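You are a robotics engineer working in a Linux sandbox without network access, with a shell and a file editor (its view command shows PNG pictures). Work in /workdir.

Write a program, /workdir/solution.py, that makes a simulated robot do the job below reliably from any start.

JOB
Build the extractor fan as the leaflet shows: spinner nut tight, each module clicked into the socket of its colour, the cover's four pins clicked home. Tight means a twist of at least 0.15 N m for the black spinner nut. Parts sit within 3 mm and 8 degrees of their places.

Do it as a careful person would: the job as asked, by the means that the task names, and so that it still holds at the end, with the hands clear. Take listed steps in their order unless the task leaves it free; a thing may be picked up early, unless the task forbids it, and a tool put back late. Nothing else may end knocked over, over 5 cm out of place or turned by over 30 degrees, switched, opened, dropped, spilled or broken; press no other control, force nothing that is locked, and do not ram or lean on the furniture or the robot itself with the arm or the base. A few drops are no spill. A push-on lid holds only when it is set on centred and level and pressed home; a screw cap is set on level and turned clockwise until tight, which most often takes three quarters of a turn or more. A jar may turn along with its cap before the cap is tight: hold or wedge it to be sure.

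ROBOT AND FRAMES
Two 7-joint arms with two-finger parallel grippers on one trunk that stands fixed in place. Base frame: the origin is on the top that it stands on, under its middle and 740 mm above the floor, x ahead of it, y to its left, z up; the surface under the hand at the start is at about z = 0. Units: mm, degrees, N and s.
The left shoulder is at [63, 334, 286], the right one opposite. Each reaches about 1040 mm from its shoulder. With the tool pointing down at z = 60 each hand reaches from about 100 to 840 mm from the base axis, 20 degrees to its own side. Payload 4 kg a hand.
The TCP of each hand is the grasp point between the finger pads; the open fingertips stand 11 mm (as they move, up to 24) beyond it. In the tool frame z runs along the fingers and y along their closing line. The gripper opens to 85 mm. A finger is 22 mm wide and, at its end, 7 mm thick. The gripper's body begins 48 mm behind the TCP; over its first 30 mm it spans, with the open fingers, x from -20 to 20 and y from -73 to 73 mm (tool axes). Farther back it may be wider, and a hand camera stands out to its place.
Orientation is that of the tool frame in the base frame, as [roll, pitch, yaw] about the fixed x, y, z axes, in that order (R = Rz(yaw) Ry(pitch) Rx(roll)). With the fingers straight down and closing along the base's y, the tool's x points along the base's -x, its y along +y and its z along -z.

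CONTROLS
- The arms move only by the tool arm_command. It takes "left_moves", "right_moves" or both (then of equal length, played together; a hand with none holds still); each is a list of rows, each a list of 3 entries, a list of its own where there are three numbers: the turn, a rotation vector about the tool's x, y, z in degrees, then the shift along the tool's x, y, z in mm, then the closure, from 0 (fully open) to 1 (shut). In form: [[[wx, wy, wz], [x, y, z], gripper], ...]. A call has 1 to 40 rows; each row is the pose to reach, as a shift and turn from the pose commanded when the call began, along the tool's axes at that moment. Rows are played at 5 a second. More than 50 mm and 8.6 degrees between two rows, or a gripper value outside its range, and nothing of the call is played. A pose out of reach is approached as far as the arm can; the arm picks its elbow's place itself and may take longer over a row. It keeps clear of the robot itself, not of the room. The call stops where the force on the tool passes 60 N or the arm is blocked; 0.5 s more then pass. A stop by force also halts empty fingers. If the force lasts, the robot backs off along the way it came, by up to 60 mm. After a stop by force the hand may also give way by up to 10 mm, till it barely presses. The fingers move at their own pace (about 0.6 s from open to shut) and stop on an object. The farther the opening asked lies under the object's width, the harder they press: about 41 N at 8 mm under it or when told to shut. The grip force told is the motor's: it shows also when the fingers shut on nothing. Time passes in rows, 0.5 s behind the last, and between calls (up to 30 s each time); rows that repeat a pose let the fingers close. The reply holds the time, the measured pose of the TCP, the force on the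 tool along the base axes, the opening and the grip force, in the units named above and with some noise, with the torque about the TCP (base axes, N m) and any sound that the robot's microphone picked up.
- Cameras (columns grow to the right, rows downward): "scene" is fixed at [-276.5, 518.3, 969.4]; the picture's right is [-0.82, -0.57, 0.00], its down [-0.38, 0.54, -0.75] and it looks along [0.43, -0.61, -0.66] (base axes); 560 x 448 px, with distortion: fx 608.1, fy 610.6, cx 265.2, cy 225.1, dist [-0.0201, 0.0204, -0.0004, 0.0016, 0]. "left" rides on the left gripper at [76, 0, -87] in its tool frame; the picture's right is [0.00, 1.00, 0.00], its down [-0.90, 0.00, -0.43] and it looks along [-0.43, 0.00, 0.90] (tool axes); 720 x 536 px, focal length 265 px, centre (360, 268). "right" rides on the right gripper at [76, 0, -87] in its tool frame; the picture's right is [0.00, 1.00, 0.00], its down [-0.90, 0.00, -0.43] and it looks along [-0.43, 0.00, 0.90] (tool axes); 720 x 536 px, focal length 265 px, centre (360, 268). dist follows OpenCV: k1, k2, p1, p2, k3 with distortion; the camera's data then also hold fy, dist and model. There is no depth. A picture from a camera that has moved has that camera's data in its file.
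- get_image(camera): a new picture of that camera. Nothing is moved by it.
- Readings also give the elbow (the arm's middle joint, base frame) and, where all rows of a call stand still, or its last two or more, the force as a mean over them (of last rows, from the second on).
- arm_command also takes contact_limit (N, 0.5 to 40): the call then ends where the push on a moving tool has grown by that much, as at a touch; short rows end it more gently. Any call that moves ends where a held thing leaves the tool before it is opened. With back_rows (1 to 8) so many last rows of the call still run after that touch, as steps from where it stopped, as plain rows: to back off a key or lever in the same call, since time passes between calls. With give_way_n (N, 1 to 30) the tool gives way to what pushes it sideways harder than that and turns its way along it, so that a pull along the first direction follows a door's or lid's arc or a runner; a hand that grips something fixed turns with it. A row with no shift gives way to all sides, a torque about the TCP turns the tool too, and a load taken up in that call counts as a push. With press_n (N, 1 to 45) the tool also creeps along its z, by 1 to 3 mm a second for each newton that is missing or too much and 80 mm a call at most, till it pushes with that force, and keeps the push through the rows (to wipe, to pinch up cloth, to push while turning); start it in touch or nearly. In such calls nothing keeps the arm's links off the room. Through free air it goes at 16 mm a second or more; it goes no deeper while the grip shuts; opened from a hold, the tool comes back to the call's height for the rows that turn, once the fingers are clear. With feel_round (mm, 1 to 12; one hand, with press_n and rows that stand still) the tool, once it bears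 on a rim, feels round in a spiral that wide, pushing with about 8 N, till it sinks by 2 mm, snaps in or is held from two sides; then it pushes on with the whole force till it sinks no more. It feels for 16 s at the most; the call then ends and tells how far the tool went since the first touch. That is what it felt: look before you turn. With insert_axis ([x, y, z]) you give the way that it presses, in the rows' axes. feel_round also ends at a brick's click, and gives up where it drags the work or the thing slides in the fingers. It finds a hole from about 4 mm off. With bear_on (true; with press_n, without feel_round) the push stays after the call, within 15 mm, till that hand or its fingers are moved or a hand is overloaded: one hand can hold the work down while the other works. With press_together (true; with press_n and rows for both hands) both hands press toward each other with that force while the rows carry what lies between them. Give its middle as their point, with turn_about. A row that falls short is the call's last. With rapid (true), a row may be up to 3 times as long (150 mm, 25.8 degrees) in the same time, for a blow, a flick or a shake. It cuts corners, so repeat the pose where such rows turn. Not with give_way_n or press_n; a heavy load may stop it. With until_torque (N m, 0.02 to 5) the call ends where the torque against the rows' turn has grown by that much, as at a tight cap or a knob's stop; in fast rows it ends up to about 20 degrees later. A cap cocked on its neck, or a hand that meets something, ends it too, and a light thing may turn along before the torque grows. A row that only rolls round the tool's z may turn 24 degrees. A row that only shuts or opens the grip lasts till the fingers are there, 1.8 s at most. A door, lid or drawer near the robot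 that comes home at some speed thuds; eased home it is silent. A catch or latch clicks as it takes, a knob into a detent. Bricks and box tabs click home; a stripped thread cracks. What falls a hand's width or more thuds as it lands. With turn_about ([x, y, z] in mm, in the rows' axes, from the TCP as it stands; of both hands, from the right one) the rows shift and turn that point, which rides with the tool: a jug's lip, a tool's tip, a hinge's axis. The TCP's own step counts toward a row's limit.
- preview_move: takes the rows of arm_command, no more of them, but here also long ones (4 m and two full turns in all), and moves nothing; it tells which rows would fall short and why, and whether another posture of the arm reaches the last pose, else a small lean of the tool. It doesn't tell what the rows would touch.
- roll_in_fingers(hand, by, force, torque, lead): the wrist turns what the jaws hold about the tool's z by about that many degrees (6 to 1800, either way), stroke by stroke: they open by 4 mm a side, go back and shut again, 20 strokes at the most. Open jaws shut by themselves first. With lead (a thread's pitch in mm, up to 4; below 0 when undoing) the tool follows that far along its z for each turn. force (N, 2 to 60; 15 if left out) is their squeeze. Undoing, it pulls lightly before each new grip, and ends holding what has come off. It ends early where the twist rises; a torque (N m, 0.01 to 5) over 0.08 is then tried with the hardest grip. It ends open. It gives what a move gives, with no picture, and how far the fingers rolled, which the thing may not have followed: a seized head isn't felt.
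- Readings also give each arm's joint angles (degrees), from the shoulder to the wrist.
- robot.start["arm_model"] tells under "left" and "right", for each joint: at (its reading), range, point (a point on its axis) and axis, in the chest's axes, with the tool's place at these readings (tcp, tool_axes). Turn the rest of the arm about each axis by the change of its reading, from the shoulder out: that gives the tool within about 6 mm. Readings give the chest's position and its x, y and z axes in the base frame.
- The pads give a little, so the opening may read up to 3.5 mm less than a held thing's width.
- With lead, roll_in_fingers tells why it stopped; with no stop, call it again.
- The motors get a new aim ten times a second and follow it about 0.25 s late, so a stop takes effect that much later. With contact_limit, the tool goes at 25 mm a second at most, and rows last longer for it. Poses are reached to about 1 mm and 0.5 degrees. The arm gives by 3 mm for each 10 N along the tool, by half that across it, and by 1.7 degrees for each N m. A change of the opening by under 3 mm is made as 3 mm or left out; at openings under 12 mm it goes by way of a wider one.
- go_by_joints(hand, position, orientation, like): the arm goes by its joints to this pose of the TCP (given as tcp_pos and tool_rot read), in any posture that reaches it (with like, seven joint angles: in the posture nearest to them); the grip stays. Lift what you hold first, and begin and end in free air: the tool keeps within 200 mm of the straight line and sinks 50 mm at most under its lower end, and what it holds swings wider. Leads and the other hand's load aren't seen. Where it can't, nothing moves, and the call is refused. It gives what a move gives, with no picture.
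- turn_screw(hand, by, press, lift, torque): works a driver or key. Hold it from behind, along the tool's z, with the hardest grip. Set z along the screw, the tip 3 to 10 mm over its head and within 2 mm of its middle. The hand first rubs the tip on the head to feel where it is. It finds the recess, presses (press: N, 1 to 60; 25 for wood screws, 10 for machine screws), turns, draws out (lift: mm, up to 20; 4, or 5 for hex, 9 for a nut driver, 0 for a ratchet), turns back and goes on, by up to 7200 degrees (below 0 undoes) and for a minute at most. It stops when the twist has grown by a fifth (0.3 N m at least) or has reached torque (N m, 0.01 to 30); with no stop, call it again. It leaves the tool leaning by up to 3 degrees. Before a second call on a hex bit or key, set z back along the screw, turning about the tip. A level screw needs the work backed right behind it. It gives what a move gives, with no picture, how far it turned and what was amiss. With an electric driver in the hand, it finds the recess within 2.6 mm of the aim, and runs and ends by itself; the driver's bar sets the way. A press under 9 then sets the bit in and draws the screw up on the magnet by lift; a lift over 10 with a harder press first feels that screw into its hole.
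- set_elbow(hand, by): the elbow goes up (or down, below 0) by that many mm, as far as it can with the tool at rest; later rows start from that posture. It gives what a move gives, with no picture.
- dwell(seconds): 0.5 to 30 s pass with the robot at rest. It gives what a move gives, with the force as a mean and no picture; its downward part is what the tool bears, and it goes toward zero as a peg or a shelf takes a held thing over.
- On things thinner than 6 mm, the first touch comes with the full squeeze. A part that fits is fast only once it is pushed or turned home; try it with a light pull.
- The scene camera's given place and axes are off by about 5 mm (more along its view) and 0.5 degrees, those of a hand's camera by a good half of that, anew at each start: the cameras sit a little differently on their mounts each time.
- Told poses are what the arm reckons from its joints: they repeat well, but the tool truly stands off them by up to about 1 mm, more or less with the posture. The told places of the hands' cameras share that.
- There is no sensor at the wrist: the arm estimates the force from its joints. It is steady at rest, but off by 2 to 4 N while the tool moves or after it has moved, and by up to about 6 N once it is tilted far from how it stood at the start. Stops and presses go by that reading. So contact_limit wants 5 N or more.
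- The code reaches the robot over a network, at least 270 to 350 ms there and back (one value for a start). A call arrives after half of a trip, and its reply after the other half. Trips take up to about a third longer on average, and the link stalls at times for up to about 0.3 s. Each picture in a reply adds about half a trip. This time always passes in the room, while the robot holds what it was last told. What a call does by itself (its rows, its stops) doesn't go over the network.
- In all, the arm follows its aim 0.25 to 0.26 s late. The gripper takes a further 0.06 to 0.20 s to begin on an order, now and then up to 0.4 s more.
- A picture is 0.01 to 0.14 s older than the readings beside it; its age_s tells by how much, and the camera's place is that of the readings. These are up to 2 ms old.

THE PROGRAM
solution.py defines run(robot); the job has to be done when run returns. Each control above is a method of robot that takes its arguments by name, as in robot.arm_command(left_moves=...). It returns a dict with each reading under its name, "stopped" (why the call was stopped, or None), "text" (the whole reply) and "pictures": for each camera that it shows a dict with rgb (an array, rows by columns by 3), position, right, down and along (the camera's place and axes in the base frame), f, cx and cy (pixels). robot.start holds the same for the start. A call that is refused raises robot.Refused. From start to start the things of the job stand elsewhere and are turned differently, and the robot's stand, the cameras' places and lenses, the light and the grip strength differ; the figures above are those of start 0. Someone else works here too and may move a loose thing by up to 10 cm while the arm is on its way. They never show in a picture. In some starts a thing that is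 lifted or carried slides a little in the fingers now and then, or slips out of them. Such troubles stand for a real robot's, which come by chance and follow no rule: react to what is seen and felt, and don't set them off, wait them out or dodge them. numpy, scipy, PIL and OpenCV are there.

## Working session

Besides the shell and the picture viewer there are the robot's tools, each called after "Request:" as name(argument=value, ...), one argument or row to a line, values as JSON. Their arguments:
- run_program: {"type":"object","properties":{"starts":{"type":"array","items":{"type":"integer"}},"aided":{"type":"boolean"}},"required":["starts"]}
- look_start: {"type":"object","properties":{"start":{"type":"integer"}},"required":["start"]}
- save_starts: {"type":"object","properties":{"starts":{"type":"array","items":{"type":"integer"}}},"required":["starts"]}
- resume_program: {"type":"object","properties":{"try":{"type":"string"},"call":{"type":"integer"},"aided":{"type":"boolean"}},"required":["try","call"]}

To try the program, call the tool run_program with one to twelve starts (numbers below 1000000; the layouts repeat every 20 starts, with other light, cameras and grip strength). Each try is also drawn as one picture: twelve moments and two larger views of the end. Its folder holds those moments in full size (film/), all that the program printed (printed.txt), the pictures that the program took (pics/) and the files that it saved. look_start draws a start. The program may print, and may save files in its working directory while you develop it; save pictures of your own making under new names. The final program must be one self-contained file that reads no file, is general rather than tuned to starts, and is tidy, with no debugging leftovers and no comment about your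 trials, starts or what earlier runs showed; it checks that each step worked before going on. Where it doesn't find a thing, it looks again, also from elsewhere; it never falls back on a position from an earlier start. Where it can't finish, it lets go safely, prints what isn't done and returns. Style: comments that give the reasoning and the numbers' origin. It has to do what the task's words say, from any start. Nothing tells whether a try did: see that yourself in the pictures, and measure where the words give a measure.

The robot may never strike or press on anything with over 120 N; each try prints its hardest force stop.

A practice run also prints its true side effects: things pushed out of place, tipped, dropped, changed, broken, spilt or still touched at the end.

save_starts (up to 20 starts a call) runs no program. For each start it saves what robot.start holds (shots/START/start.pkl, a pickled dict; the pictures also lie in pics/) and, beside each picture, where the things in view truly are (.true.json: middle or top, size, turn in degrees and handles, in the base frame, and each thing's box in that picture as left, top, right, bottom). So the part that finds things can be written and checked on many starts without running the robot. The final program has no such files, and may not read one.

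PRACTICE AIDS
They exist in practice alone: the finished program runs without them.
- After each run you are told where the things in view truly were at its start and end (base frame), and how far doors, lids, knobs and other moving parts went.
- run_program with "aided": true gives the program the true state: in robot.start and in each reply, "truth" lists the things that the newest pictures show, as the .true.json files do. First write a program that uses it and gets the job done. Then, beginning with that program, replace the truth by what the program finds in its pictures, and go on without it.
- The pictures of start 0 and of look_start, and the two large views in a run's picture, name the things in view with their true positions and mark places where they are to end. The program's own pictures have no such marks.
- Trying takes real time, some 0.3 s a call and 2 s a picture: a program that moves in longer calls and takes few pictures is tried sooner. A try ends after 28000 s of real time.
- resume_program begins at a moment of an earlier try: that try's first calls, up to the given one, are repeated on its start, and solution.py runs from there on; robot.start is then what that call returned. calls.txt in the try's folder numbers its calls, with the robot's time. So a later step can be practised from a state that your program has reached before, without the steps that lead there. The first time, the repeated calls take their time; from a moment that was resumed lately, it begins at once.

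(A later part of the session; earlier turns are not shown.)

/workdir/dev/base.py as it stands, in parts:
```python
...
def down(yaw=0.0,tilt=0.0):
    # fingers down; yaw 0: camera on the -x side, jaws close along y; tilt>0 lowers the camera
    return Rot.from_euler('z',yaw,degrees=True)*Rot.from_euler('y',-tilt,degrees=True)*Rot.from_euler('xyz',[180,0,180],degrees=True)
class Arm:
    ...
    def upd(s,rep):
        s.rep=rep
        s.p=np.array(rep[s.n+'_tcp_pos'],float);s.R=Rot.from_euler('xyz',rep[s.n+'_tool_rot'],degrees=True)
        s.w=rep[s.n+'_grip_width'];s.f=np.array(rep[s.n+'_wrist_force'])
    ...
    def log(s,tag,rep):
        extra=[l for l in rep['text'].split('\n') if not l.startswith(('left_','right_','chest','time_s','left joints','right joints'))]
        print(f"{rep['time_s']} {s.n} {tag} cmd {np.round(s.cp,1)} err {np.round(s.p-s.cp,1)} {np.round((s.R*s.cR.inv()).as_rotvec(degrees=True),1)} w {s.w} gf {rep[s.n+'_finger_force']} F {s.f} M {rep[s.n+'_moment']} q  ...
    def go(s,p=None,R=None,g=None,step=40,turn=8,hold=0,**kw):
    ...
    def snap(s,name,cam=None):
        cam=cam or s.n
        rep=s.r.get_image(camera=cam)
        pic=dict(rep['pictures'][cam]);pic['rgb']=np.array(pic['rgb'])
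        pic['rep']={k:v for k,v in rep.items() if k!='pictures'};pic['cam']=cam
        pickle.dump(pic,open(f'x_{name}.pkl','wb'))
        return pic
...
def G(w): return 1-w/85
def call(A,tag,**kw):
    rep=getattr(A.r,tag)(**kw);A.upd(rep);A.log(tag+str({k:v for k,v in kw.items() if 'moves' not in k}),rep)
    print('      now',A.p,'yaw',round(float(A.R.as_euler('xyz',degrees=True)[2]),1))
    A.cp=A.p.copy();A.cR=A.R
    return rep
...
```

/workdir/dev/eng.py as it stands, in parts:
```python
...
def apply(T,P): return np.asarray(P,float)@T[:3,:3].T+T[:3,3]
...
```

Request:
resume_program(
  try="005_start0",
  call=72,
  aided=true,
)

```text
start 0: the program ran to its end; ended at 312 s after 59 calls; force stops 0; side effects: none; picture: runs/007_start0/film.png
truly, at the start (base frame, mm): fan motor middle [415.0, -10.0, 42.0], turned -90.0 degrees; fan impeller middle [227.0, 60.0, 21.0], turned -90.0 degrees; louvred fan cover middle [331.0, -420.0, 38.0], turned -90.0 degrees; black spinner nut middle [415.0, -90.0, 17.0], turned -90.0 degrees; blue timer module middle [195.0, -28.0, 22.0], turned -90.0 degrees; green humidity module middle [195.0, -84.0, 22.0], turned -90.0 degrees; orange terminal module middle [245.0, -28.0, 22.0], turned -90.0 degrees; red fuse module middle [245.0, -84.0, 22.0], turned -90.0 degrees; grey push pin middle [201.0, -355.0, 25.0], turned -90.0 degrees; grey push pin middle [201.0, -400.0, 25.0], turned -90.0 degrees; grey push pin middle [201.0, -445.0, 25.0], turned -90.0 degrees; grey push pin middle [201.0, -490.0, 25.0], turned -90.0 degrees; extractor fan leaflet middle [579.0, -182.0, 133.0], turned -92.0 degrees; yellow t-shirt middle [445.0, -669.0, 39.0], its own corners (two of the hem, then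 the upper outer ends) [[440.0, -750.0, 6.0], [422.0, -674.0, 5.0], [543.0, -653.0, 5.0], [372.0, -730.0, 7.0]], the middle of its top edge [498.0, -577.0, 6.0], 17% lying open; shallow washing basket middle [455.0, -678.0, 43.0], turned -90.0 degrees; fan housing middle [265.0, -210.0, 49.0], turned -90.0 degrees
truly, at the end (base frame, mm): fan motor middle [265.0, -212.0, 46.0], turned -92.0 degrees; fan impeller middle [265.0, -212.0, 57.0], turned -93.0 degrees; louvred fan cover middle [331.0, -421.0, 38.0], turned -90.0 degrees; black spinner nut middle [265.0, -212.0, 77.0], turned -86.0 degrees; blue timer module middle [195.0, -29.0, 22.0], turned -90.0 degrees; green humidity module middle [195.0, -85.0, 22.0], turned -90.0 degrees; orange terminal module middle [245.0, -29.0, 22.0], turned -90.0 degrees; red fuse module middle [245.0, -85.0, 22.0], turned -90.0 degrees; grey push pin middle [201.0, -356.0, 25.0], turned -90.0 degrees; grey push pin middle [201.0, -401.0, 25.0], turned -90.0 degrees; grey push pin middle [201.0, -446.0, 25.0], turned -90.0 degrees; grey push pin middle [201.0, -491.0, 25.0], turned -90.0 degrees; fan housing middle [265.0, -211.0, 49.0], turned -92.0 degrees; brown work board middle [315.0, -211.0, 25.0], turned -90.0 degrees; extractor fan leaflet middle [579.0, -182.0, 133.0], turned -92.0 degrees; yellow t-shirt middle [445.0, -669.0, 39.0], its own corners (two of the hem, then the upper outer ends) [[440.0, -750.0, 6.0], [422.0, -674.0, 5.0], [543.0, -653.0, 5.0], [372.0, -730.0, 7.0]], the middle of its top edge [498.0, -577.0, 6.0], 17% lying open
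.3] [-0.  -0.1  0. ] w 40.7 gf 0.1 F [-0.8 -3.1  1.1] M [0.38, -0.03, -0.25] q [ 83  49  27  76 -24  61 128] 
282.1 left go cmd [ 264.  -210.    94.8] err [0.6 0.1 0. ] [0.2 0.1 0.3] w 40.7 gf 0.0 F [-0.4 -0.8  2.5] M [-0.06, 0.12, 0.08] q [100  65  73  76 -61  82  29] 
285.0 left go cmd [ 264.  -210.    94.8] err [ 0.3 -0.5 -0.2] [ 0.1 -0.2  0.3] w 40.7 gf 0.1 F [-0.1 -2.3  0.9] M [0.07, 0.02, -0.03] q [102  73  88  76 -73  92 -87] 
286.0 left go cmd [ 264.  -210.    96.5] err [ 0.3 -0.3  0.2] [ 0.1 -0.2 -0. ] w 40.7 gf 0.1 F [-1.3 -1.4 -0.2] M [0.08, -0.09, 0.08] q [102  73  88  76 -73  92 -87] 
288.2 left go cmd [ 264.  -210.    96.5] err [ 0.4 -0.3  0.1] [ 0.1 -0.2 -0. ] w 26.0 gf 40.7 F [-0.8 -1.7 -0.1] M [0.07, -0.11, -0.05] q [102  73  88  76 -73  92 -87] 
turn 30 yaw [179.8, -0.1, 30.1] [264.9, -210.5, 96.1] F [-3.2, 1.8, 19.2] M [0.17, -0.12, -0.04] None [('time_s', 290.2)] nut 123.0 z70.0 motor -92.0 z13.0 housing -92.0 z9.0
turn 30 yaw [179.8, -0.1, 0.1] [265.3, -211.2, 96.1] F [-1.3, 0.5, 19.6] M [0.18, 0.06, 0.08] None [('time_s', 292.7)] nut 93.0 z69.0 motor -92.0 z13.0 housing -92.0 z9.0
turn 30 yaw [179.8, -0.1, -29.6] [265.3, -211.6, 95.9] F [-2.4, -0.3, 21.1] M [0.29, -0.04, 0.09] None [('time_s', 295.2)] nut 64.0 z69.0 motor -92.0 z13.0 housing -92.0 z9.0
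turn 30 yaw [180.0, -0.4, -60.1] [264.9, -212.1, 95.7] F [-1.7, 0.1, 20.2] M [0.11, 0.07, -0.16] None [('time_s', 297.7)] nut 33.0 z69.0 motor -92.0 z13.0 housing -92.0 z9.0
turn 30 yaw [180.0, -0.3, -89.8] [264.7, -212.1, 95.5] F [-2.7, 1.0, 20.4] M [0.25, -0.06, 0.01] None [('time_s', 300.2)] nut 4.0 z69.0 motor -92.0 z13.0 housing -92.0 z9.0
turn 30 yaw [-179.9, -0.3, -119.9] [264.4, -212.0, 95.2] F [-0.7, 1.5, 18.8] M [0.07, 0.1, 0.01] None [('time_s', 302.7)] nut -27.0 z69.0 motor -92.0 z13.0 housing -92.0 z9.0
turn 30 yaw [-179.7, -0.1, -149.8] [264.1, -211.7, 95.1] F [-2.5, 1.5, 20.5] M [0.53, 0.32, 0.05] None [('time_s', 305.2)] nut -56.0 z69.0 motor -92.0 z13.0 housing -92.0 z9.0
turn 30 yaw [-179.8, 0.2, -179.8] [264.1, -211.4, 95.0] F [-3.2, 0.9, 19.0] M [0.5, -0.08, -0.06] None [('time_s', 307.7)] nut -86.0 z69.0 motor -92.0 z13.0 housing -92.0 z9.0
310.4 left go cmd [ 264.1 -211.4   95. ] err [ 0.2 -0.2  0.1] [0.1 0.1 0. ] w 40.0 gf 0.1 F [-0.4 -3.7 -0.1] M [0.44, 0.07, 0.05] q [ 88  51  36  75 -31  63 132] 
311.8 left go cmd [ 264.3 -211.6  103.1] err [  0.5   1.9 -11.9] [0.1 0.1 0. ] w 40.0 gf 0.1 F [-1.2 -4.5  0.7] M [0.45, -0.05, -0.06] q [ 88  51  36  76 -31  63 132]
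```

```bash
cd /workdir; cat runs/007_start0/printed.txt | sed 's/ q \[[^]]*\]//' | cut -c1-260
```

```text
221.2 left go cmd [ 263.7 -209.9   98.2] err [-0.1 -0.1  0. ] [0. 0. 0.] w 38.7 gf 0.0 F [ 0.4 -2.7  1.2] M [0.24, 0.29, 0.06] 
222.4 left go cmd [ 264.  -210.    98.2] err [-0.4  0.   0. ] [0. 0. 0.] w 38.7 gf 0.2 F [ 0.3 -2.9  1.1] M [0.27, 0.28, 0.07] 
224.7 left go cmd [ 264.  -210.    98.2] err [ 0.2 -0.1 -0.6] [ 0.1 -0.3  0.5] w 38.7 gf 0.1 F [ 0.4 -1.2 -0.6] M [0.12, 0.19, -0.07] 
227.6 left go cmd [ 264.  -210.    98.2] err [-0.2 -0.1  0.2] [ 0.1 -0.4 -0. ] w 38.7 gf 0.1 F [ 1.  -3.3 -0.2] M [0.35, 0.3, 0.07] 
228.6 left go cmd [ 264.  -210.    97.5] err [-0.2 -0.2 -0.4] [ 0.1 -0.4 -0. ] w 38.7 gf 0.0 F [ 1.1 -2.3 -0.1] M [0.17, 0.33, -0.03] 
231.0 left go cmd [ 264.  -210.    97.5] err [-0.1 -0.2 -0.4] [ 0.2 -0.3 -0. ] w 25.3 gf 40.5 F [ 1.2 -2.5  0. ] M [0.16, 0.27, -0.08] 
turn 120 yaw [-180.0, -0.2, -59.8] [264.9, -209.9, 96.3] F [-3.5, 5.3, 18.1] M [0.19, -0.15, 0.06] None [('time_s', 235.3)] nut 153.0 z71.0 motor -93.0 z13.0 housing -92.0 z9.0
turn 120 yaw [-179.8, 0.5, -179.7] [265.4, -210.9, 95.3] F [-1.6, 1.9, 17.6] M [0.5, 0.01, -0.02] None [('time_s', 240.1)] nut 34.0 z71.0 motor -92.0 z13.0 housing -92.0 z9.0
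242.8 left go cmd [ 265.4 -210.9   95.3] err [ 0.2 -0.3  0.2] [0. 0. 0.] w 40.0 gf 0.0 F [-3.1 -3.4  0.3] M [0.33, -0.41, 0.03] 
244.2 left go cmd [ 265.6 -211.2  103.5] err [ -1.2   0.9 -12.1] [0.4 0.3 0. ] w 40.0 gf 0.1 F [ 0.1 -2.5  2.8] M [0.16, 0.07, 0.13] 
245.5 left go cmd [ 264.  -210.    95.4] err [ 0.3 -0.1  0.4] [0. 0. 0.] w 40.0 gf 0.1 F [ 0.1 -2.1 -0.2] M [0.08, 0.17, 0.02] 
248.1 left go cmd [ 264.  -210.    95.4] err [-0.5 -0.3  0.1] [-0.1  0.2 -0.2] w 40.0 gf 0.1 F [-0.2 -3.6  1.9] M [0.31, 0.14, 0.11] 
251.0 left go cmd [ 264.  -210.    95.4] err [-0.6  0.  -0.4] [-0.1 -0.2 -0.2] w 40.0 gf 0.1 F [ 1.  -3.6  0.7] M [0.45, 0.29, -0.04] 
252.0 left go cmd [ 264. -210.   97.] err [-0.2  0.1  0.3] [-0.1 -0.2 -0.4] w 40.0 gf 0.1 F [-0.7 -3.1  0.1] M [0.32, 0.07, 0.0] 
254.3 left go cmd [ 264. -210.   97.] err [0.  0.2 0. ] [-0.1 -0.2 -0.4] w 25.5 gf 41.0 F [-0.5 -3.   0.5] M [0.33, 0.01, -0.07] 
turn 30 yaw [179.7, 0.3, 29.7] [264.7, -210.3, 96.7] F [-2.6, 1.2, 20.1] M [0.5, -0.04, -0.21] None [('time_s', 256.3)] nut 4.0 z70.0 motor -92.0 z13.0 housing -92.0 z9.0
turn 30 yaw [179.5, 0.0, -0.4] [264.8, -210.8, 96.4] F [-2.3, 0.8, 19.3] M [0.43, -0.06, -0.1] None [('time_s', 258.8)] nut -26.0 z70.0 motor -92.0 z13.0 housing -92.0 z9.0
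turn 30 yaw [179.5, -0.4, -30.3] [264.8, -211.1, 96.2] F [-0.7, 1.6, 20.8] M [0.16, 0.14, 0.05] None [('time_s', 261.3)] nut -56.0 z70.0 motor -92.0 z13.0 housing -92.0 z9.0
turn 30 yaw [179.7, -0.6, -60.0] [264.7, -211.3, 95.9] F [-1.0, 2.0, 19.0] M [-0.02, -0.01, 0.11] None [('time_s', 263.8)] nut -86.0 z70.0 motor -92.0 z13.0 housing -92.0 z9.0
turn 30 yaw [-180.0, -0.5, -90.2] [264.5, -211.5, 95.7] F [-1.8, 4.0, 21.7] M [-0.07, 0.19, 0.12] None [('time_s', 266.3)] nut -116.0 z70.0 motor -92.0 z13.0 housing -92.0 z9.0
turn 30 yaw [-179.7, -0.3, -120.1] [264.3, -211.5, 95.5] F [-3.7, 1.7, 19.6] M [0.29, 0.0, 0.12] None [('time_s', 268.8)] nut -146.0 z70.0 motor -92.0 z13.0 housing -92.0 z9.0
turn 30 yaw [-179.7, -0.2, -150.2] [264.4, -211.3, 95.3] F [-1.9, 2.5, 19.2] M [0.3, 0.16, 0.01] None [('time_s', 271.3)] nut -177.0 z70.0 motor -92.0 z13.0 housing -92.0 z9.0
turn 30 yaw [-179.5, 0.1, 179.6] [264.2, -211.1, 95.0] F [-3.3, 4.5, 20.2] M [0.12, -0.09, 0.02] None [('time_s', 273.8)] nut 153.0 z70.0 motor -92.0 z13.0 housing -92.0 z9.0
276.8 left go cmd [ 264.2 -211.1   95. ] err [-0.2 -0.4  0.1] [ 0.2 -0.   0. ] w 40.7 gf 0.0 F [-1.  -0.4  2. ] M [-0.1, -0.08, 0.01] 
278.2 left go cmd [ 264.  -211.5  103.1] err [ -0.6   1.  -12.3] [0.2 0.1 0. ] w 40.7 gf 0.1 F [-0.3 -1.4  1.9] M [0.33, -0.01, 0.1] 
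279.4 left go cmd [ 264.  -210.    94.8] err [0.5 0.6 0.3] [-0.  -0.1  0. ] w 40.7 gf 0.1 F [-0.8 -3.1  1.1] M [0.38, -0.03, -0.25] 
282.1 left go cmd [ 264.  -210.    94.8] err [0.6 0.1 0. ] [0.2 0.1 0.3] w 40.7 gf 0.0 F [-0.4 -0.8  2.5] M [-0.06, 0.12, 0.08] 
285.0 left go cmd [ 264.  -210.    94.8] err [ 0.3 -0.5 -0.2] [ 0.1 -0.2  0.3] w 40.7 gf 0.1 F [-0.1 -2.3  0.9] M [0.07, 0.02, -0.03] 
286.0 left go cmd [ 264.  -210.    96.5] err [ 0.3 -0.3  0.2] [ 0.1 -0.2 -0. ] w 40.7 gf 0.1 F [-1.3 -1.4 -0.2] M [0.08, -0.09, 0.08] 
288.2 left go cmd [ 264.  -210.    96.5] err [ 0.4 -0.3  0.1] [ 0.1 -0.2 -0. ] w 26.0 gf 40.7 F [-0.8 -1.7 -0.1] M [0.07, -0.11, -0.05] 
turn 30 yaw [179.8, -0.1, 30.1] [264.9, -210.5, 96.1] F [-3.2, 1.8, 19.2] M [0.17, -0.12, -0.04] None [('time_s', 290.2)] nut 123.0 z70.0 motor -92.0 z13.0 housing -92.0 z9.0
turn 30 yaw [179.8, -0.1, 0.1] [265.3, -211.2, 96.1] F [-1.3, 0.5, 19.6] M [0.18, 0.06, 0.08] None [('time_s', 292.7)] nut 93.0 z69.0 motor -92.0 z13.0 housing -92.0 z9.0
turn 30 yaw [179.8, -0.1, -29.6] [265.3, -211.6, 95.9] F [-2.4, -0.3, 21.1] M [0.29, -0.04, 0.09] None [('time_s', 295.2)] nut 64.0 z69.0 motor -92.0 z13.0 housing -92.0 z9.0
turn 30 yaw [180.0, -0.4, -60.1] [264.9, -212.1, 95.7] F [-1.7, 0.1, 20.2] M [0.11, 0.07, -0.16] None [('time_s', 297.7)] nut 33.0 z69.0 motor -92.0 z13.0 housing -92.0 z9.0
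turn 30 yaw [180.0, -0.3, -89.8] [264.7, -212.1, 95.5] F [-2.7, 1.0, 20.4] M [0.25, -0.06, 0.01] None [('time_s', 300.2)] nut 4.0 z69.0 motor -92.0 z13.0 housing -92.0 z9.0
turn 30 yaw [-179.9, -0.3, -119.9] [264.4, -212.0, 95.2] F [-0.7, 1.5, 18.8] M [0.07, 0.1, 0.01] None [('time_s', 302.7)] nut -27.0 z69.0 motor -92.0 z13.0 housing -92.0 z9.0
turn 30 yaw [-179.7, -0.1, -149.8] [264.1, -211.7, 95.1] F [-2.5, 1.5, 20.5] M [0.53, 0.32, 0.05] None [('time_s', 305.2)] nut -56.0 z69.0 motor -92.0 z13.0 housing -92.0 z9.0
turn 30 yaw [-179.8, 0.2, -179.8] [264.1, -211.4, 95.0] F [-3.2, 0.9, 19.0] M [0.5, -0.08, -0.06] None [('time_s', 307.7)] nut -86.0 z69.0 motor -92.0 z13.0 housing -92.0 z9.0
310.4 left go cmd [ 264.1 -211.4   95. ] err [ 0.2 -0.2  0.1] [0.1 0.1 0. ] w 40.0 gf 0.1 F [-0.4 -3.7 -0.1] M [0.44, 0.07, 0.05] 
311.8 left go cmd [ 264.3 -211.6  103.1] err [  0.5   1.9 -11.9] [0.1 0.1 0. ] w 40.0 gf 0.1 F [-1.2 -4.5  0.7] M [0.45, -0.05, -0.06] 
```

```bash
cd /workdir; tail -1 runs/007_start0/calls.txt; cat dev/base.py > solution.py; cat >> solution.py <<'E'
def T(robot):
    t={x['name'].split()[-1]:x for x in robot.get_image(camera='scene')['truth']}
    return ' '.join(f"{k} {t[k]['yaw']} z{t[k]['foot_top_z'][0]}" for k in ('nut','motor','housing') if k in t)
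def run(robot):
    robot.start.update(robot.dwell(seconds=0.5))
    L=Arm(robot,'left')
    L.go([264.7,-211.6,97],g=G(40),hold=1)
    L.go(R=down(150),turn=20);L.go(hold=2);L.go(g=1,hold=4)
    for a in [5]*14+[10]*6:
        n=2
        rep=robot.arm_command(left_moves=[[[0,0,a*min(k,n)/n],[0,0,0],1] for k in range(1,n+4)],press_n=25)
        print('turn',a,'yaw',rep['left_tool_rot'][2],rep['left_tcp_pos'],'M',rep['left_moment'],rep['stopped'] or '',[ (k,v) for k,v in rep.items() if not k.startswith(('left','right','chest','truth','text','pict','stopped','time'))],T(robot))
E
```

```text
131 311.8 s arm_command
```

Request:
resume_program(
  try="007_start0",
  call=131,
  aided=true,
)

```text
start 0: the program ran to its end; ended at 367 s after 45 calls; force stops 0; side effects: fan rotor is still touched; fan spinner is still touched; picture: runs/008_start0/film.png
truly, at the start (base frame, mm): fan motor middle [415.0, -10.0, 42.0], turned -90.0 degrees; fan impeller middle [227.0, 60.0, 21.0], turned -90.0 degrees; louvred fan cover middle [331.0, -420.0, 38.0], turned -90.0 degrees; black spinner nut middle [415.0, -90.0, 17.0], turned -90.0 degrees; blue timer module middle [195.0, -28.0, 22.0], turned -90.0 degrees; green humidity module middle [195.0, -84.0, 22.0], turned -90.0 degrees; orange terminal module middle [245.0, -28.0, 22.0], turned -90.0 degrees; red fuse module middle [245.0, -84.0, 22.0], turned -90.0 degrees; grey push pin middle [201.0, -355.0, 25.0], turned -90.0 degrees; grey push pin middle [201.0, -400.0, 25.0], turned -90.0 degrees; grey push pin middle [201.0, -445.0, 25.0], turned -90.0 degrees; grey push pin middle [201.0, -490.0, 25.0], turned -90.0 degrees; extractor fan leaflet middle [579.0, -182.0, 133.0], turned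 -92.0 degrees; yellow t-shirt middle [445.0, -669.0, 39.0], its own corners (two of the hem, then the upper outer ends) [[440.0, -750.0, 6.0], [422.0, -674.0, 5.0], [543.0, -653.0, 5.0], [372.0, -730.0, 7.0]], the middle of its top edge [498.0, -577.0, 6.0], 17% lying open; shallow washing basket middle [455.0, -678.0, 43.0], turned -90.0 degrees; fan housing middle [265.0, -210.0, 49.0], turned -90.0 degrees
truly, at the end (base frame, mm): fan motor middle [267.0, -213.0, 46.0], turned -98.0 degrees; fan impeller middle [267.0, -213.0, 57.0], turned -114.0 degrees; louvred fan cover middle [331.0, -421.0, 38.0], turned -90.0 degrees; black spinner nut middle [267.0, -213.0, 77.0], turned 175.0 degrees; blue timer module middle [195.0, -29.0, 22.0], turned -90.0 degrees; green humidity module middle [195.0, -85.0, 22.0], turned -90.0 degrees; orange terminal module middle [245.0, -29.0, 22.0], turned -90.0 degrees; red fuse module middle [245.0, -85.0, 22.0], turned -90.0 degrees; grey push pin middle [201.0, -356.0, 25.0], turned -90.0 degrees; grey push pin middle [201.0, -401.0, 25.0], turned -90.0 degrees; grey push pin middle [201.0, -446.0, 25.0], turned -90.0 degrees; grey push pin middle [201.0, -491.0, 25.0], turned -90.0 degrees; fan housing middle [266.0, -212.0, 49.0], turned -96.0 degrees; brown work board middle [315.0, -211.0, 25.0], turned -90.0 degrees; extractor fan leaflet middle [579.0, -182.0, 133.0], turned -92.0 degrees; yellow t-shirt middle [445.0, -669.0, 39.0], its own corners (two of the hem, then the upper outer ends) [[440.0, -750.0, 6.0], [422.0, -674.0, 5.0], [543.0, -653.0, 5.0], [372.0, -730.0, 7.0]], the middle of its top edge [498.0, -577.0, 6.0], 17% lying open
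11.6   97. ] err [ 0.2  0.1 -0.4] [0.3 0.1 0.2] w 26.0 gf 41.0 F [ 0.4 -2.6  1.2] M [0.32, 0.23, 0.07] q [ 99  62  67  75 -56  78  -4] 
turn 5 yaw -34.7 [265.3, -211.7, 96.5] M [0.34, 0.09, 0.22]  [] nut -91.0 z69.0 motor -93.0 z13.0 housing -92.0 z9.0
turn 5 yaw -39.6 [265.6, -211.7, 96.2] M [0.08, -0.14, 0.16]  [] nut -95.0 z69.0 motor -93.0 z13.0 housing -92.0 z9.0
turn 5 yaw -44.3 [265.9, -212.0, 95.0] M [0.21, 0.09, 0.24]  [] nut -96.0 z69.0 motor -93.0 z13.0 housing -92.0 z9.0
turn 5 yaw -49.5 [266.3, -212.2, 93.9] M [0.34, -0.06, 0.2]  [] nut -96.0 z69.0 motor -93.0 z13.0 housing -92.0 z9.0
turn 5 yaw -54.7 [266.2, -212.5, 92.8] M [0.4, -0.21, 0.12]  [] nut -96.0 z69.0 motor -93.0 z13.0 housing -92.0 z9.0
turn 5 yaw -59.6 [266.2, -212.5, 92.7] M [0.32, -0.09, 0.09]  [] nut -101.0 z69.0 motor -93.0 z13.0 housing -92.0 z9.0
turn 5 yaw -64.4 [266.2, -212.6, 92.7] M [0.4, 0.32, 0.18]  [] nut -106.0 z69.0 motor -93.0 z13.0 housing -92.0 z9.0
turn 5 yaw -69.4 [266.1, -212.6, 92.7] M [0.31, -0.22, 0.3]  [] nut -111.0 z69.0 motor -93.0 z13.0 housing -92.0 z9.0
turn 5 yaw -74.4 [265.9, -212.4, 92.7] M [0.18, 0.04, 0.29]  [] nut -114.0 z69.0 motor -94.0 z13.0 housing -92.0 z9.0
turn 5 yaw -79.1 [265.7, -212.4, 92.7] M [0.4, 0.25, 0.3]  [] nut -116.0 z69.0 motor -95.0 z13.0 housing -93.0 z9.0
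turn 5 yaw -84.2 [266.6, -212.6, 92.7] M [0.4, -0.18, 0.27]  [] nut -120.0 z69.0 motor -96.0 z13.0 housing -94.0 z9.0
turn 5 yaw -89.1 [266.5, -212.7, 92.7] M [0.29, -0.01, 0.45]  [] nut -124.0 z69.0 motor -96.0 z13.0 housing -94.0 z9.0
turn 5 yaw -94.3 [266.3, -212.8, 92.6] M [0.49, -0.05, 0.13]  [] nut -129.0 z69.0 motor -96.0 z13.0 housing -94.0 z9.0
turn 5 yaw -99.3 [266.3, -212.8, 92.6] M [0.43, 0.07, 0.26]  [] nut -134.0 z69.0 motor -96.0 z13.0 housing -94.0 z9.0
turn 10 yaw -109.3 [266.1, -212.9, 92.5] M [0.12, 0.1, 0.3]  [] nut -144.0 z69.0 motor -96.0 z13.0 housing -94.0 z9.0
turn 10 yaw -118.8 [265.7, -212.7, 92.6] M [0.57, 0.22, 0.62]  [] nut -153.0 z69.0 motor -96.0 z13.0 housing -94.0 z9.0
turn 10 yaw -129.4 [265.7, -213.0, 92.7] M [0.48, 0.19, 0.42]  [] nut -162.0 z69.0 motor -97.0 z13.0 housing -95.0 z9.0
turn 10 yaw -139.2 [265.3, -213.1, 92.6] M [0.43, 0.04, 0.39]  [] nut -171.0 z69.0 motor -97.0 z13.0 housing -95.0 z9.0
turn 10 yaw -148.9 [265.2, -212.9, 92.6] M [0.54, 0.19, 0.6]  [] nut 180.0 z69.0 motor -99.0 z13.0 housing -96.0 z9.0
turn 10 yaw -159.1 [264.0, -213.3, 92.4] M [0.33, -0.07, 0.47]  [] nut 176.0 z69.0 motor -99.0 z13.0 housing -96.0 z9.0
```

```bash
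cd /workdir; cat dev/base.py > solution.py; cat >> solution.py <<'E'
def T(robot):
    t={x['name'].split()[-1]:x for x in robot.get_image(camera='scene')['truth']}
    return ' '.join(f"{k} {t[k]['yaw']} z{t[k]['foot_top_z'][0]}" for k in ('nut','impeller','motor','housing') if k in t)
def run(robot):
    robot.start.update(robot.dwell(seconds=0.5))
    L=Arm(robot,'left');R=Arm(robot,'right')
    L.go([264.7,-211.6,96],g=G(40),hold=1)
    Rr=down(88,38);z=Rr.apply([0,0,1]);P=np.array([262.7,-277.5,77])-12*z
    R.go(P-60*z,Rr,g=G(35));R.snap('a');R.go(P,step=8,contact_limit=8);R.go(g=1,hold=4);R.snap('b');print(T(robot))
    for tq in (0.2,0.3):
        rep=call(L,'roll_in_fingers',hand='left',by=100,force=15,torque=tq,lead=1.25);print(T(robot),rep['right_wrist_force'])
    L.go(R=down(20),turn=20);L.go(hold=2);L.go(g=1,hold=4)
    for a in [5]*6+[10]*4:
        n=2
        rep=robot.arm_command(left_moves=[[[0,0,a*min(k,n)/n],[0,0,0],1] for k in range(1,n+4)])
        print('turn',a,'yaw',rep['left_tool_rot'][2],'M',rep['left_moment'][2],'F',rep['left_wrist_force'],'FR',rep['right_wrist_force'],rep['stopped'] or '',[ (k,v) for k,v in rep.items() if not k.startswith(('left','right','chest','truth','text','pict','stopped','time'))],T(robot))
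E
```

```text
(no output)
```

Request:
resume_program(
  try="007_start0",
  call=131,
  aided=true,
)

```text
start 0: the program ran to its end; ended at 377 s after 35 calls; force stops 0; side effects: fan housing is still touched; fan spinner is still touched; picture: runs/009_start0/film.png
truly, at the start (base frame, mm): fan motor middle [415.0, -10.0, 42.0], turned -90.0 degrees; fan impeller middle [227.0, 60.0, 21.0], turned -90.0 degrees; louvred fan cover middle [331.0, -420.0, 38.0], turned -90.0 degrees; black spinner nut middle [415.0, -90.0, 17.0], turned -90.0 degrees; blue timer module middle [195.0, -28.0, 22.0], turned -90.0 degrees; green humidity module middle [195.0, -84.0, 22.0], turned -90.0 degrees; orange terminal module middle [245.0, -28.0, 22.0], turned -90.0 degrees; red fuse module middle [245.0, -84.0, 22.0], turned -90.0 degrees; grey push pin middle [201.0, -355.0, 25.0], turned -90.0 degrees; grey push pin middle [201.0, -400.0, 25.0], turned -90.0 degrees; grey push pin middle [201.0, -445.0, 25.0], turned -90.0 degrees; grey push pin middle [201.0, -490.0, 25.0], turned -90.0 degrees; extractor fan leaflet middle [579.0, -182.0, 133.0], turned -92.0 degrees; yellow t-shirt middle [445.0, -669.0, 39.0], its own corners (two of the hem, then the upper outer ends) [[440.0, -750.0, 6.0], [422.0, -674.0, 5.0], [543.0, -653.0, 5.0], [372.0, -730.0, 7.0]], the middle of its top edge [498.0, -577.0, 6.0], 17% lying open; shallow washing basket middle [455.0, -678.0, 43.0], turned -90.0 degrees; fan housing middle [265.0, -210.0, 49.0], turned -90.0 degrees
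truly, at the end (base frame, mm): fan motor middle [266.0, -212.0, 46.0], turned -96.0 degrees; fan impeller middle [267.0, -212.0, 58.0], turned -101.0 degrees; louvred fan cover middle [332.0, -421.0, 38.0], turned -90.0 degrees; black spinner nut middle [266.0, -212.0, 77.0], turned -114.0 degrees; blue timer module middle [196.0, -29.0, 22.0], turned -90.0 degrees; green humidity module middle [196.0, -85.0, 22.0], turned -90.0 degrees; orange terminal module middle [246.0, -29.0, 22.0], turned -90.0 degrees; red fuse module middle [246.0, -85.0, 22.0], turned -90.0 degrees; grey push pin middle [202.0, -356.0, 25.0], turned -90.0 degrees; grey push pin middle [202.0, -401.0, 25.0], turned -90.0 degrees; grey push pin middle [202.0, -446.0, 25.0], turned -90.0 degrees; grey push pin middle [202.0, -491.0, 25.0], turned -90.0 degrees; fan housing middle [266.0, -212.0, 49.0], turned -94.0 degrees; brown work board middle [316.0, -211.0, 25.0], turned -90.0 degrees; extractor fan leaflet middle [579.0, -182.0, 133.0], turned -92.0 degrees; yellow t-shirt middle [445.0, -669.0, 39.0], its own corners (two of the hem, then the upper outer ends) [[440.0, -750.0, 6.0], [422.0, -674.0, 5.0], [543.0, -653.0, 5.0], [372.0, -730.0, 7.0]], the middle of its top edge [498.0, -577.0, 6.0], 17% lying open
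.0 [1.5, 0.5, 0.5]
347.8 left roll_in_fingers{'hand': 'left', 'by': 100, 'force': 15, 'torque': 0.3, 'lead': 1.25} cmd [ 264.3 -212.    96.7] err [ 0.6  0.4 -0.1] [  0.2  -0.1 -12.6] w 39.2 gf 0.1 F [-0.3 -2.2  1.1] M [-0.01, -0.05, 0.07] q [ 82  49  25  74 -21  62 152] the twist at the wrist rose to the torque asked for fingers rolled: 2.0 strokes: 2 stopped: the twist at the wrist rose to the torque asked for
      now [ 264.9 -211.6   96.6] yaw 153.8
nut -100.0 z69.0 impeller -92.0 z46.0 motor -91.0 z13.0 housing -92.0 z10.0 [1.8, 1.8, -1.5]
350.0 left go cmd [ 264.9 -211.6   96.6] err [0.  0.5 0.2] [-0.2 -0.2  0.5] w 39.2 gf 0.0 F [ 1.5 -1.5 -0.8] M [0.19, 0.4, 0.05] q [ 92  54  48  75 -40  68 118] 
351.4 left go cmd [ 264.9 -211.6   96.6] err [0.1 0.  0. ] [-0.2 -0.2  0.3] w 39.2 gf 0.0 F [ 1.4 -1.4 -0.9] M [0.18, 0.39, 0.04] q [ 92  54  48  75 -40  67 118] 
353.6 left go cmd [ 264.9 -211.6   96.6] err [0.1 0.  0. ] [-0.3 -0.1  0.3] w 26.0 gf 41.2 F [ 1.5 -1.4 -0.5] M [0.15, 0.37, -0.01] q [ 92  54  48  76 -40  67 118] 
turn 5 yaw -164.3 M 0.17 F [3.1, 0.4, -0.5] FR [-0.4, 0.2, -1.0]  [] nut -104.0 z69.0 impeller -96.0 z46.0 motor -95.0 z13.0 housing -93.0 z10.0
turn 5 yaw -169.4 M 0.16 F [-0.6, -1.4, 0.5] FR [0.2, 0.5, -0.9]  [] nut -105.0 z69.0 impeller -97.0 z46.0 motor -95.0 z13.0 housing -93.0 z10.0
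turn 5 yaw -174.4 M 0.23 F [-1.8, 1.6, 0.8] FR [-0.2, 0.1, -0.8]  [] nut -105.0 z69.0 impeller -97.0 z46.0 motor -95.0 z13.0 housing -93.0 z10.0
turn 5 yaw -179.2 M 0.27 F [-2.1, -0.5, 1.4] FR [-1.1, 0.2, -0.9]  [] nut -106.0 z69.0 impeller -98.0 z46.0 motor -95.0 z13.0 housing -93.0 z10.0
turn 5 yaw 175.8 M 0.32 F [-2.4, 0.3, 0.2] FR [-1.0, -0.1, -0.9]  [] nut -109.0 z69.0 impeller -98.0 z46.0 motor -95.0 z13.0 housing -93.0 z10.0
turn 5 yaw 171.0 M 0.39 F [0.0, 2.5, 0.3] FR [-3.1, -1.2, -1.5]  [] nut -112.0 z69.0 impeller -99.0 z46.0 motor -96.0 z13.0 housing -94.0 z10.0
turn 10 yaw 161.0 M 0.56 F [-1.3, 2.9, 3.2] FR [-3.1, -1.5, -1.6]  [] nut -112.0 z69.0 impeller -100.0 z46.0 motor -96.0 z13.0 housing -94.0 z10.0
turn 10 yaw 150.7 M 0.31 F [-0.1, 0.0, 0.2] FR [-3.4, -2.2, -1.1]  [] nut -112.0 z69.0 impeller -100.0 z46.0 motor -96.0 z13.0 housing -94.0 z10.0
turn 10 yaw 140.7 M 0.29 F [-0.9, -0.6, -0.2] FR [-2.8, -2.0, -1.1]  [] nut -113.0 z69.0 impeller -100.0 z46.0 motor -96.0 z13.0 housing -94.0 z10.0
turn 10 yaw 131.3 M 0.46 F [1.7, 2.1, 0.7] FR [-3.5, -1.6, -1.3]  [] nut -114.0 z69.0 impeller -101.0 z46.0 motor -96.0 z13.0 housing -94.0 z10.0
```

```bash
cd /workdir; head -16 runs/009_start0/printed.txt | sed 's/ q \[[^]]*\]//' | cut -c1-400
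```

```text
314.4 left go cmd [ 264.7 -211.6   96. ] err [-0.3  0.   0.5] [ 0.  -0.   0.1] w 40.0 gf 0.2 F [-1.1 -2.1 -0.6] M [0.09, 0.07, 0.11] 
316.1 right go cmd [ 261.2 -321.8  133.7] err [ 0.   0.  -0.1] [-0.  -0.1  0.2] w 35.6 gf 0.0 F [ 1.   0.2 -1.9] M [0.08, -0.16, 0.1] 
319.8 right go{'contact_limit': 8} cmd [ 262.4 -284.9   86.5] err [-0.1 -0.3 -0.2] [ 0.1 -0.   0.3] w 35.6 gf 0.0 F [ 1.7  1.1 -1.4] M [-0.2, 0.05, 0.38] 
322.0 right go cmd [ 262.4 -284.9   86.5] err [-0.2 -0.2 -0.1] [ 0.1 -0.   0.2] w 14.1 gf 40.5 F [ 2.1  1.5 -1.3] M [-0.21, -0.08, 0.47] 
nut -86.0 z69.0 impeller -93.0 z46.0 motor -92.0 z13.0 housing -92.0 z10.0
335.3 left roll_in_fingers{'hand': 'left', 'by': 100, 'force': 15, 'torque': 0.2, 'lead': 1.25} cmd [ 264.7 -211.6   96. ] err [-0.4 -0.4  0.7] [  0.2   0.2 -13.7] w 38.7 gf 0.1 F [-1.3 -1.  -1.5] M [0.08, -0.15, -0.03] the twist at the wrist rose to the torque asked for fingers rolled: 11.0 strokes: 2 stopped: the twist at the wrist rose to the torque asked for
      now [ 264.3 -212.    96.7] yaw 166.4
nut -98.0 z69.0 impeller -93.0 z46.0 motor -91.0 z13.0 housing -92.0 z10.0 [1.5, 0.5, 0.5]
347.8 left roll_in_fingers{'hand': 'left', 'by': 100, 'force': 15, 'torque': 0.3, 'lead': 1.25} cmd [ 264.3 -212.    96.7] err [ 0.6  0.4 -0.1] [  0.2  -0.1 -12.6] w 39.2 gf 0.1 F [-0.3 -2.2  1.1] M [-0.01, -0.05, 0.07] the twist at the wrist rose to the torque asked for fingers rolled: 2.0 strokes: 2 stopped: the twist at the wrist rose to the torque asked for
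      now [ 264.9 -211.6   96.6] yaw 153.8
nut -100.0 z69.0 impeller -92.0 z46.0 motor -91.0 z13.0 housing -92.0 z10.0 [1.8, 1.8, -1.5]
350.0 left go cmd [ 264.9 -211.6   96.6] err [0.  0.5 0.2] [-0.2 -0.2  0.5] w 39.2 gf 0.0 F [ 1.5 -1.5 -0.8] M [0.19, 0.4, 0.05] 
351.4 left go cmd [ 264.9 -211.6   96.6] err [0.1 0.  0. ] [-0.2 -0.2  0.3] w 39.2 gf 0.0 F [ 1.4 -1.4 -0.9] M [0.18, 0.39, 0.04] 
353.6 left go cmd [ 264.9 -211.6   96.6] err [0.1 0.  0. ] [-0.3 -0.1  0.3] w 26.0 gf 41.2 F [ 1.5 -1.4 -0.5] M [0.15, 0.37, -0.01] 
turn 5 yaw -164.3 M 0.17 F [3.1, 0.4, -0.5] FR [-0.4, 0.2, -1.0]  [] nut -104.0 z69.0 impeller -96.0 z46.0 motor -95.0 z13.0 housing -93.0 z10.0
turn 5 yaw -169.4 M 0.16 F [-0.6, -1.4, 0.5] FR [0.2, 0.5, -0.9]  [] nut -105.0 z69.0 impeller -97.0 z46.0 motor -95.0 z13.0 housing -93.0 z10.0
```

```bash
cd /workdir; tail -1 runs/009_start0/calls.txt; cat dev/base.py > solution.py; cat >> solution.py <<'E'
def T(robot,*names):
    return {x['name']:x for x in robot.get_image(camera='scene')['truth']}
def show(robot,*names):
    print('   ',[(x['name'],x['centre'],x['yaw'],x['tilt']) for x in robot.get_image(camera='scene')['truth'] if any(n in x['name'] for n in names)])
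def press(A,n,rows=8,**kw):
    rep=A.r.arm_command(**{A.n+'_moves':[[[0,0,0],[0,0,0],A.g]]*rows},press_n=n,**kw);A.upd(rep);A.log(f'press {n}',rep);A.cp=A.p.copy()
def up(A,z,g=None):
    A.go([A.p[0],A.p[1],z],g=g,hold=1);A.cp=A.p.copy()
def run(robot):
    robot.start.update(robot.dwell(seconds=0.5))
    L=Arm(robot,'left');R=Arm(robot,'right')
    L.go(g=G(40),hold=3);L.go(R=down(0),turn=20)
    for tq in (0.5,1.0):
        rep=call(L,'roll_in_fingers',hand='left',by=60,force=15,torque=tq,lead=1.25);show(robot,'nut','motor')
    up(L,160);L.go(R=down(0),turn=20)
    R.go(g=G(35),hold=3);R.go(R.p-60*R.R.apply([0,0,1]));R.go([350,-480,250],down(90,0),g=0)
    t=T(robot);H=np.array(t['fan housing']['centre']);a=t['fan housing']['yaw']+90
    for c,nm,(i,j) in [('red','red fuse module',(-1,-1)),('blue','blue timer module',(1,1)),('green','green humidity module',(1,-1)),('orange','orange terminal module',(-1,1))]:
        p=t[nm]['centre'];S=H+Rot.from_euler('z',a,degrees=True).apply([58*i,56*j,0])
        L.go([p[0],p[1],130],down(0),g=G(42));L.go([p[0],p[1],46],step=15,hold=1);L.go(g=1,hold=4)
        up(L,140);L.go([S[0],S[1],140],down(a));L.go([S[0],S[1],108],step=10,hold=2);L.snap(c+'_over')
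        L.go([S[0],S[1],84],step=2,contact_limit=7);show(robot,nm)
        for n in (10,15,20,25,30): press(L,n)
        show(robot,nm,'housing');L.go(g=G(42),hold=3);up(L,140);L.snap(c+'_done')
    L.go([350,50,250],down(0),g=0)
E
```

```text
166 376.7 s get_image
```

Request:
resume_program(
  try="009_start0",
  call=166,
  aided=true,
)

```text
start 0: the program ran to its end; ended at 548 s after 86 calls; force stops 0; side effects: none; picture: runs/010_start0/film.png
truly, at the start (base frame, mm): fan motor middle [415.0, -10.0, 42.0], turned -90.0 degrees; fan impeller middle [227.0, 60.0, 21.0], turned -90.0 degrees; louvred fan cover middle [331.0, -420.0, 38.0], turned -90.0 degrees; black spinner nut middle [415.0, -90.0, 17.0], turned -90.0 degrees; blue timer module middle [195.0, -28.0, 22.0], turned -90.0 degrees; green humidity module middle [195.0, -84.0, 22.0], turned -90.0 degrees; orange terminal module middle [245.0, -28.0, 22.0], turned -90.0 degrees; red fuse module middle [245.0, -84.0, 22.0], turned -90.0 degrees; grey push pin middle [201.0, -355.0, 25.0], turned -90.0 degrees; grey push pin middle [201.0, -400.0, 25.0], turned -90.0 degrees; grey push pin middle [201.0, -445.0, 25.0], turned -90.0 degrees; grey push pin middle [201.0, -490.0, 25.0], turned -90.0 degrees; extractor fan leaflet middle [579.0, -182.0, 133.0], turned -92.0 degrees; yellow t-shirt middle [445.0, -669.0, 39.0], its own corners (two of the hem, then the upper outer ends) [[440.0, -750.0, 6.0], [422.0, -674.0, 5.0], [543.0, -653.0, 5.0], [372.0, -730.0, 7.0]], the middle of its top edge [498.0, -577.0, 6.0], 17% lying open; shallow washing basket middle [455.0, -678.0, 43.0], turned -90.0 degrees; fan housing middle [265.0, -210.0, 49.0], turned -90.0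 degrees
truly, at the end (base frame, mm): fan motor middle [267.0, -212.0, 46.0], turned -94.0 degrees; fan impeller middle [268.0, -212.0, 57.0], turned -99.0 degrees; louvred fan cover middle [332.0, -422.0, 38.0], turned -90.0 degrees; black spinner nut middle [267.0, -212.0, 77.0], turned -113.0 degrees; blue timer module middle [328.0, -162.0, 72.0], turned -117.0 degrees; green humidity module middle [321.0, -272.0, 66.0], turned -94.0 degrees; orange terminal module middle [213.0, -152.0, 66.0], turned -95.0 degrees; red fuse module middle [311.0, -89.0, 22.0], turned -91.0 degrees; grey push pin middle [202.0, -357.0, 25.0], turned -90.0 degrees; grey push pin middle [202.0, -402.0, 25.0], turned -90.0 degrees; grey push pin middle [202.0, -447.0, 25.0], turned -90.0 degrees; grey push pin middle [202.0, -492.0, 25.0], turned -90.0 degrees; yellow t-shirt middle [445.0, -669.0, 39.0], its own corners (two of the hem, then the upper outer ends) [[440.0, -750.0, 6.0], [422.0, -674.0, 5.0], [543.0, -653.0, 5.0], [372.0, -730.0, 7.0]], the middle of its top edge [498.0, -577.0, 6.0], 17% lying open; shallow washing basket middle [455.0, -678.0, 43.0], turned -90.0 degrees; folded green t-shirt middle [456.0, 265.0, 40.0], turned -89.0 degrees; folded blue t-shirt middle [454.0, 257.0, 19.0], turned -91.0 degrees
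  0.2  0. ] w 24.0 gf 41.2 F [ 1.4 -2.5  0.4] M [0.13, 0.2, -0.12] q [ 74  25  16 109 -10  47 127] 
521.8 left go cmd [ 214.1 -151.2  140. ] err [-1.4 -0.  -0.3] [-0.1 -0.1 -0.2] w 24.0 gf 40.5 F [-0.9 -1.9  0.3] M [0.2, -0.04, -0.01] q [ 81  36  14  89 -10  56 121] 
523.8 left go cmd [ 214.1 -151.2  108. ] err [-1.1 -0.  -0.8] [-0.1 -0.1 -0.2] w 24.0 gf 41.1 F [ 0.  -1.9  2.4] M [0.13, 0.17, 0.1] q [ 81  39  14  91 -11  51 122] 
527.1 left go{'contact_limit': 7} cmd [ 214.1 -151.2   84. ] err [-1.  -0.2 11.8] [-0.1 -0.1 -0.2] w 24.0 gf 40.6 F [ 0.6 -0.8  2. ] M [-0.05, 0.25, -0.01] q [ 81  40  14  92 -11  50 122] stopped in row 10 (left hand): the force on the tool changed by as much as was asked; the commanded pose now lies on the row's line, as far along as the tool got stopped in row 10 (left hand): the force on the tool changed by as much as was asked; the commanded pose now lies on the row's line, as far along as the tool got
    [('orange terminal module', [213.0, -152.0, 72.0], -95.0, 0)]
529.9 left press 10 cmd [ 213.1 -151.4   95.8] err [ 0.   0.  -0.2] [-0.1  0.  -0. ] w 24.0 gf 40.3 F [-0.4  1.9  9.2] M [0.01, 0.27, -0.01] q [ 80  40  13  92 -11  50 122] 
532.3 left press 15 cmd [ 213.1 -151.4   95.6] err [ 0.1 -0.1 -0.4] [-0.1  0.  -0. ] w 24.0 gf 40.3 F [-0.8  3.9 14.6] M [0.06, 0.32, -0.02] q [ 80  40  13  92 -11  50 122] 
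534.8 left press 20 cmd [ 213.2 -151.5   95.2] err [ 0.   0.  -1.6] [-0.1  0.  -0. ] w 24.0 gf 40.9 F [-1.   6.6 20.3] M [0.0, 0.38, 0.03] q [ 80  40  13  92 -11  49 122] 
537.2 left press 25 cmd [ 213.2 -151.5   93.6] err [-0.1 -0.3 -0.7] [-0.1  0.  -0. ] w 24.0 gf 40.5 F [-1.7  8.1 25. ] M [0.11, 0.41, 0.05] q [ 80  40  13  92 -11  49 122] 
539.6 left press 30 cmd [ 213.1 -151.8   92.9] err [ 0.1 -0.2 -3.4] [-0.2  0.1  0.1] w 24.0 gf 40.9 F [-1.5  8.  29.2] M [0.11, 0.25, 0.13] q [ 80  40  13  92 -11  49 122]  heard: snap
    [('orange terminal module', [213.0, -153.0, 66.0], -95.0, 0), ('fan housing', [267.0, -213.0, 49.0], -94.0, 0)]
542.5 left go cmd [ 213.2 -152.    89.5] err [-0.1  0.   0. ] [-0.1  0.2  0.1] w 41.6 gf 0.1 F [0.6 0.3 1.1] M [-0.29, 0.16, 0.19] q [ 80  40  12  92 -11  49 122] 
543.9 left go cmd [ 213.1 -152.   140. ] err [  0.2   1.  -14.9] [-0.2  0.2  0.1] w 41.6 gf 0.1 F [-0.9 -3.2  0.2] M [0.37, -0.03, 0.0] q [ 80  37  12  90 -10  54 121] 
547.4 left go cmd [350.  50. 250.] err [-0.6 -0.8  1.1] [ 0.2 -0.  -0.1] w 84.7 gf 0.1 F [-1.7 -3.6  0.2] M [0.24, -0.36, -0.1] q [ 59  16  20  99  -6  66 142]
```

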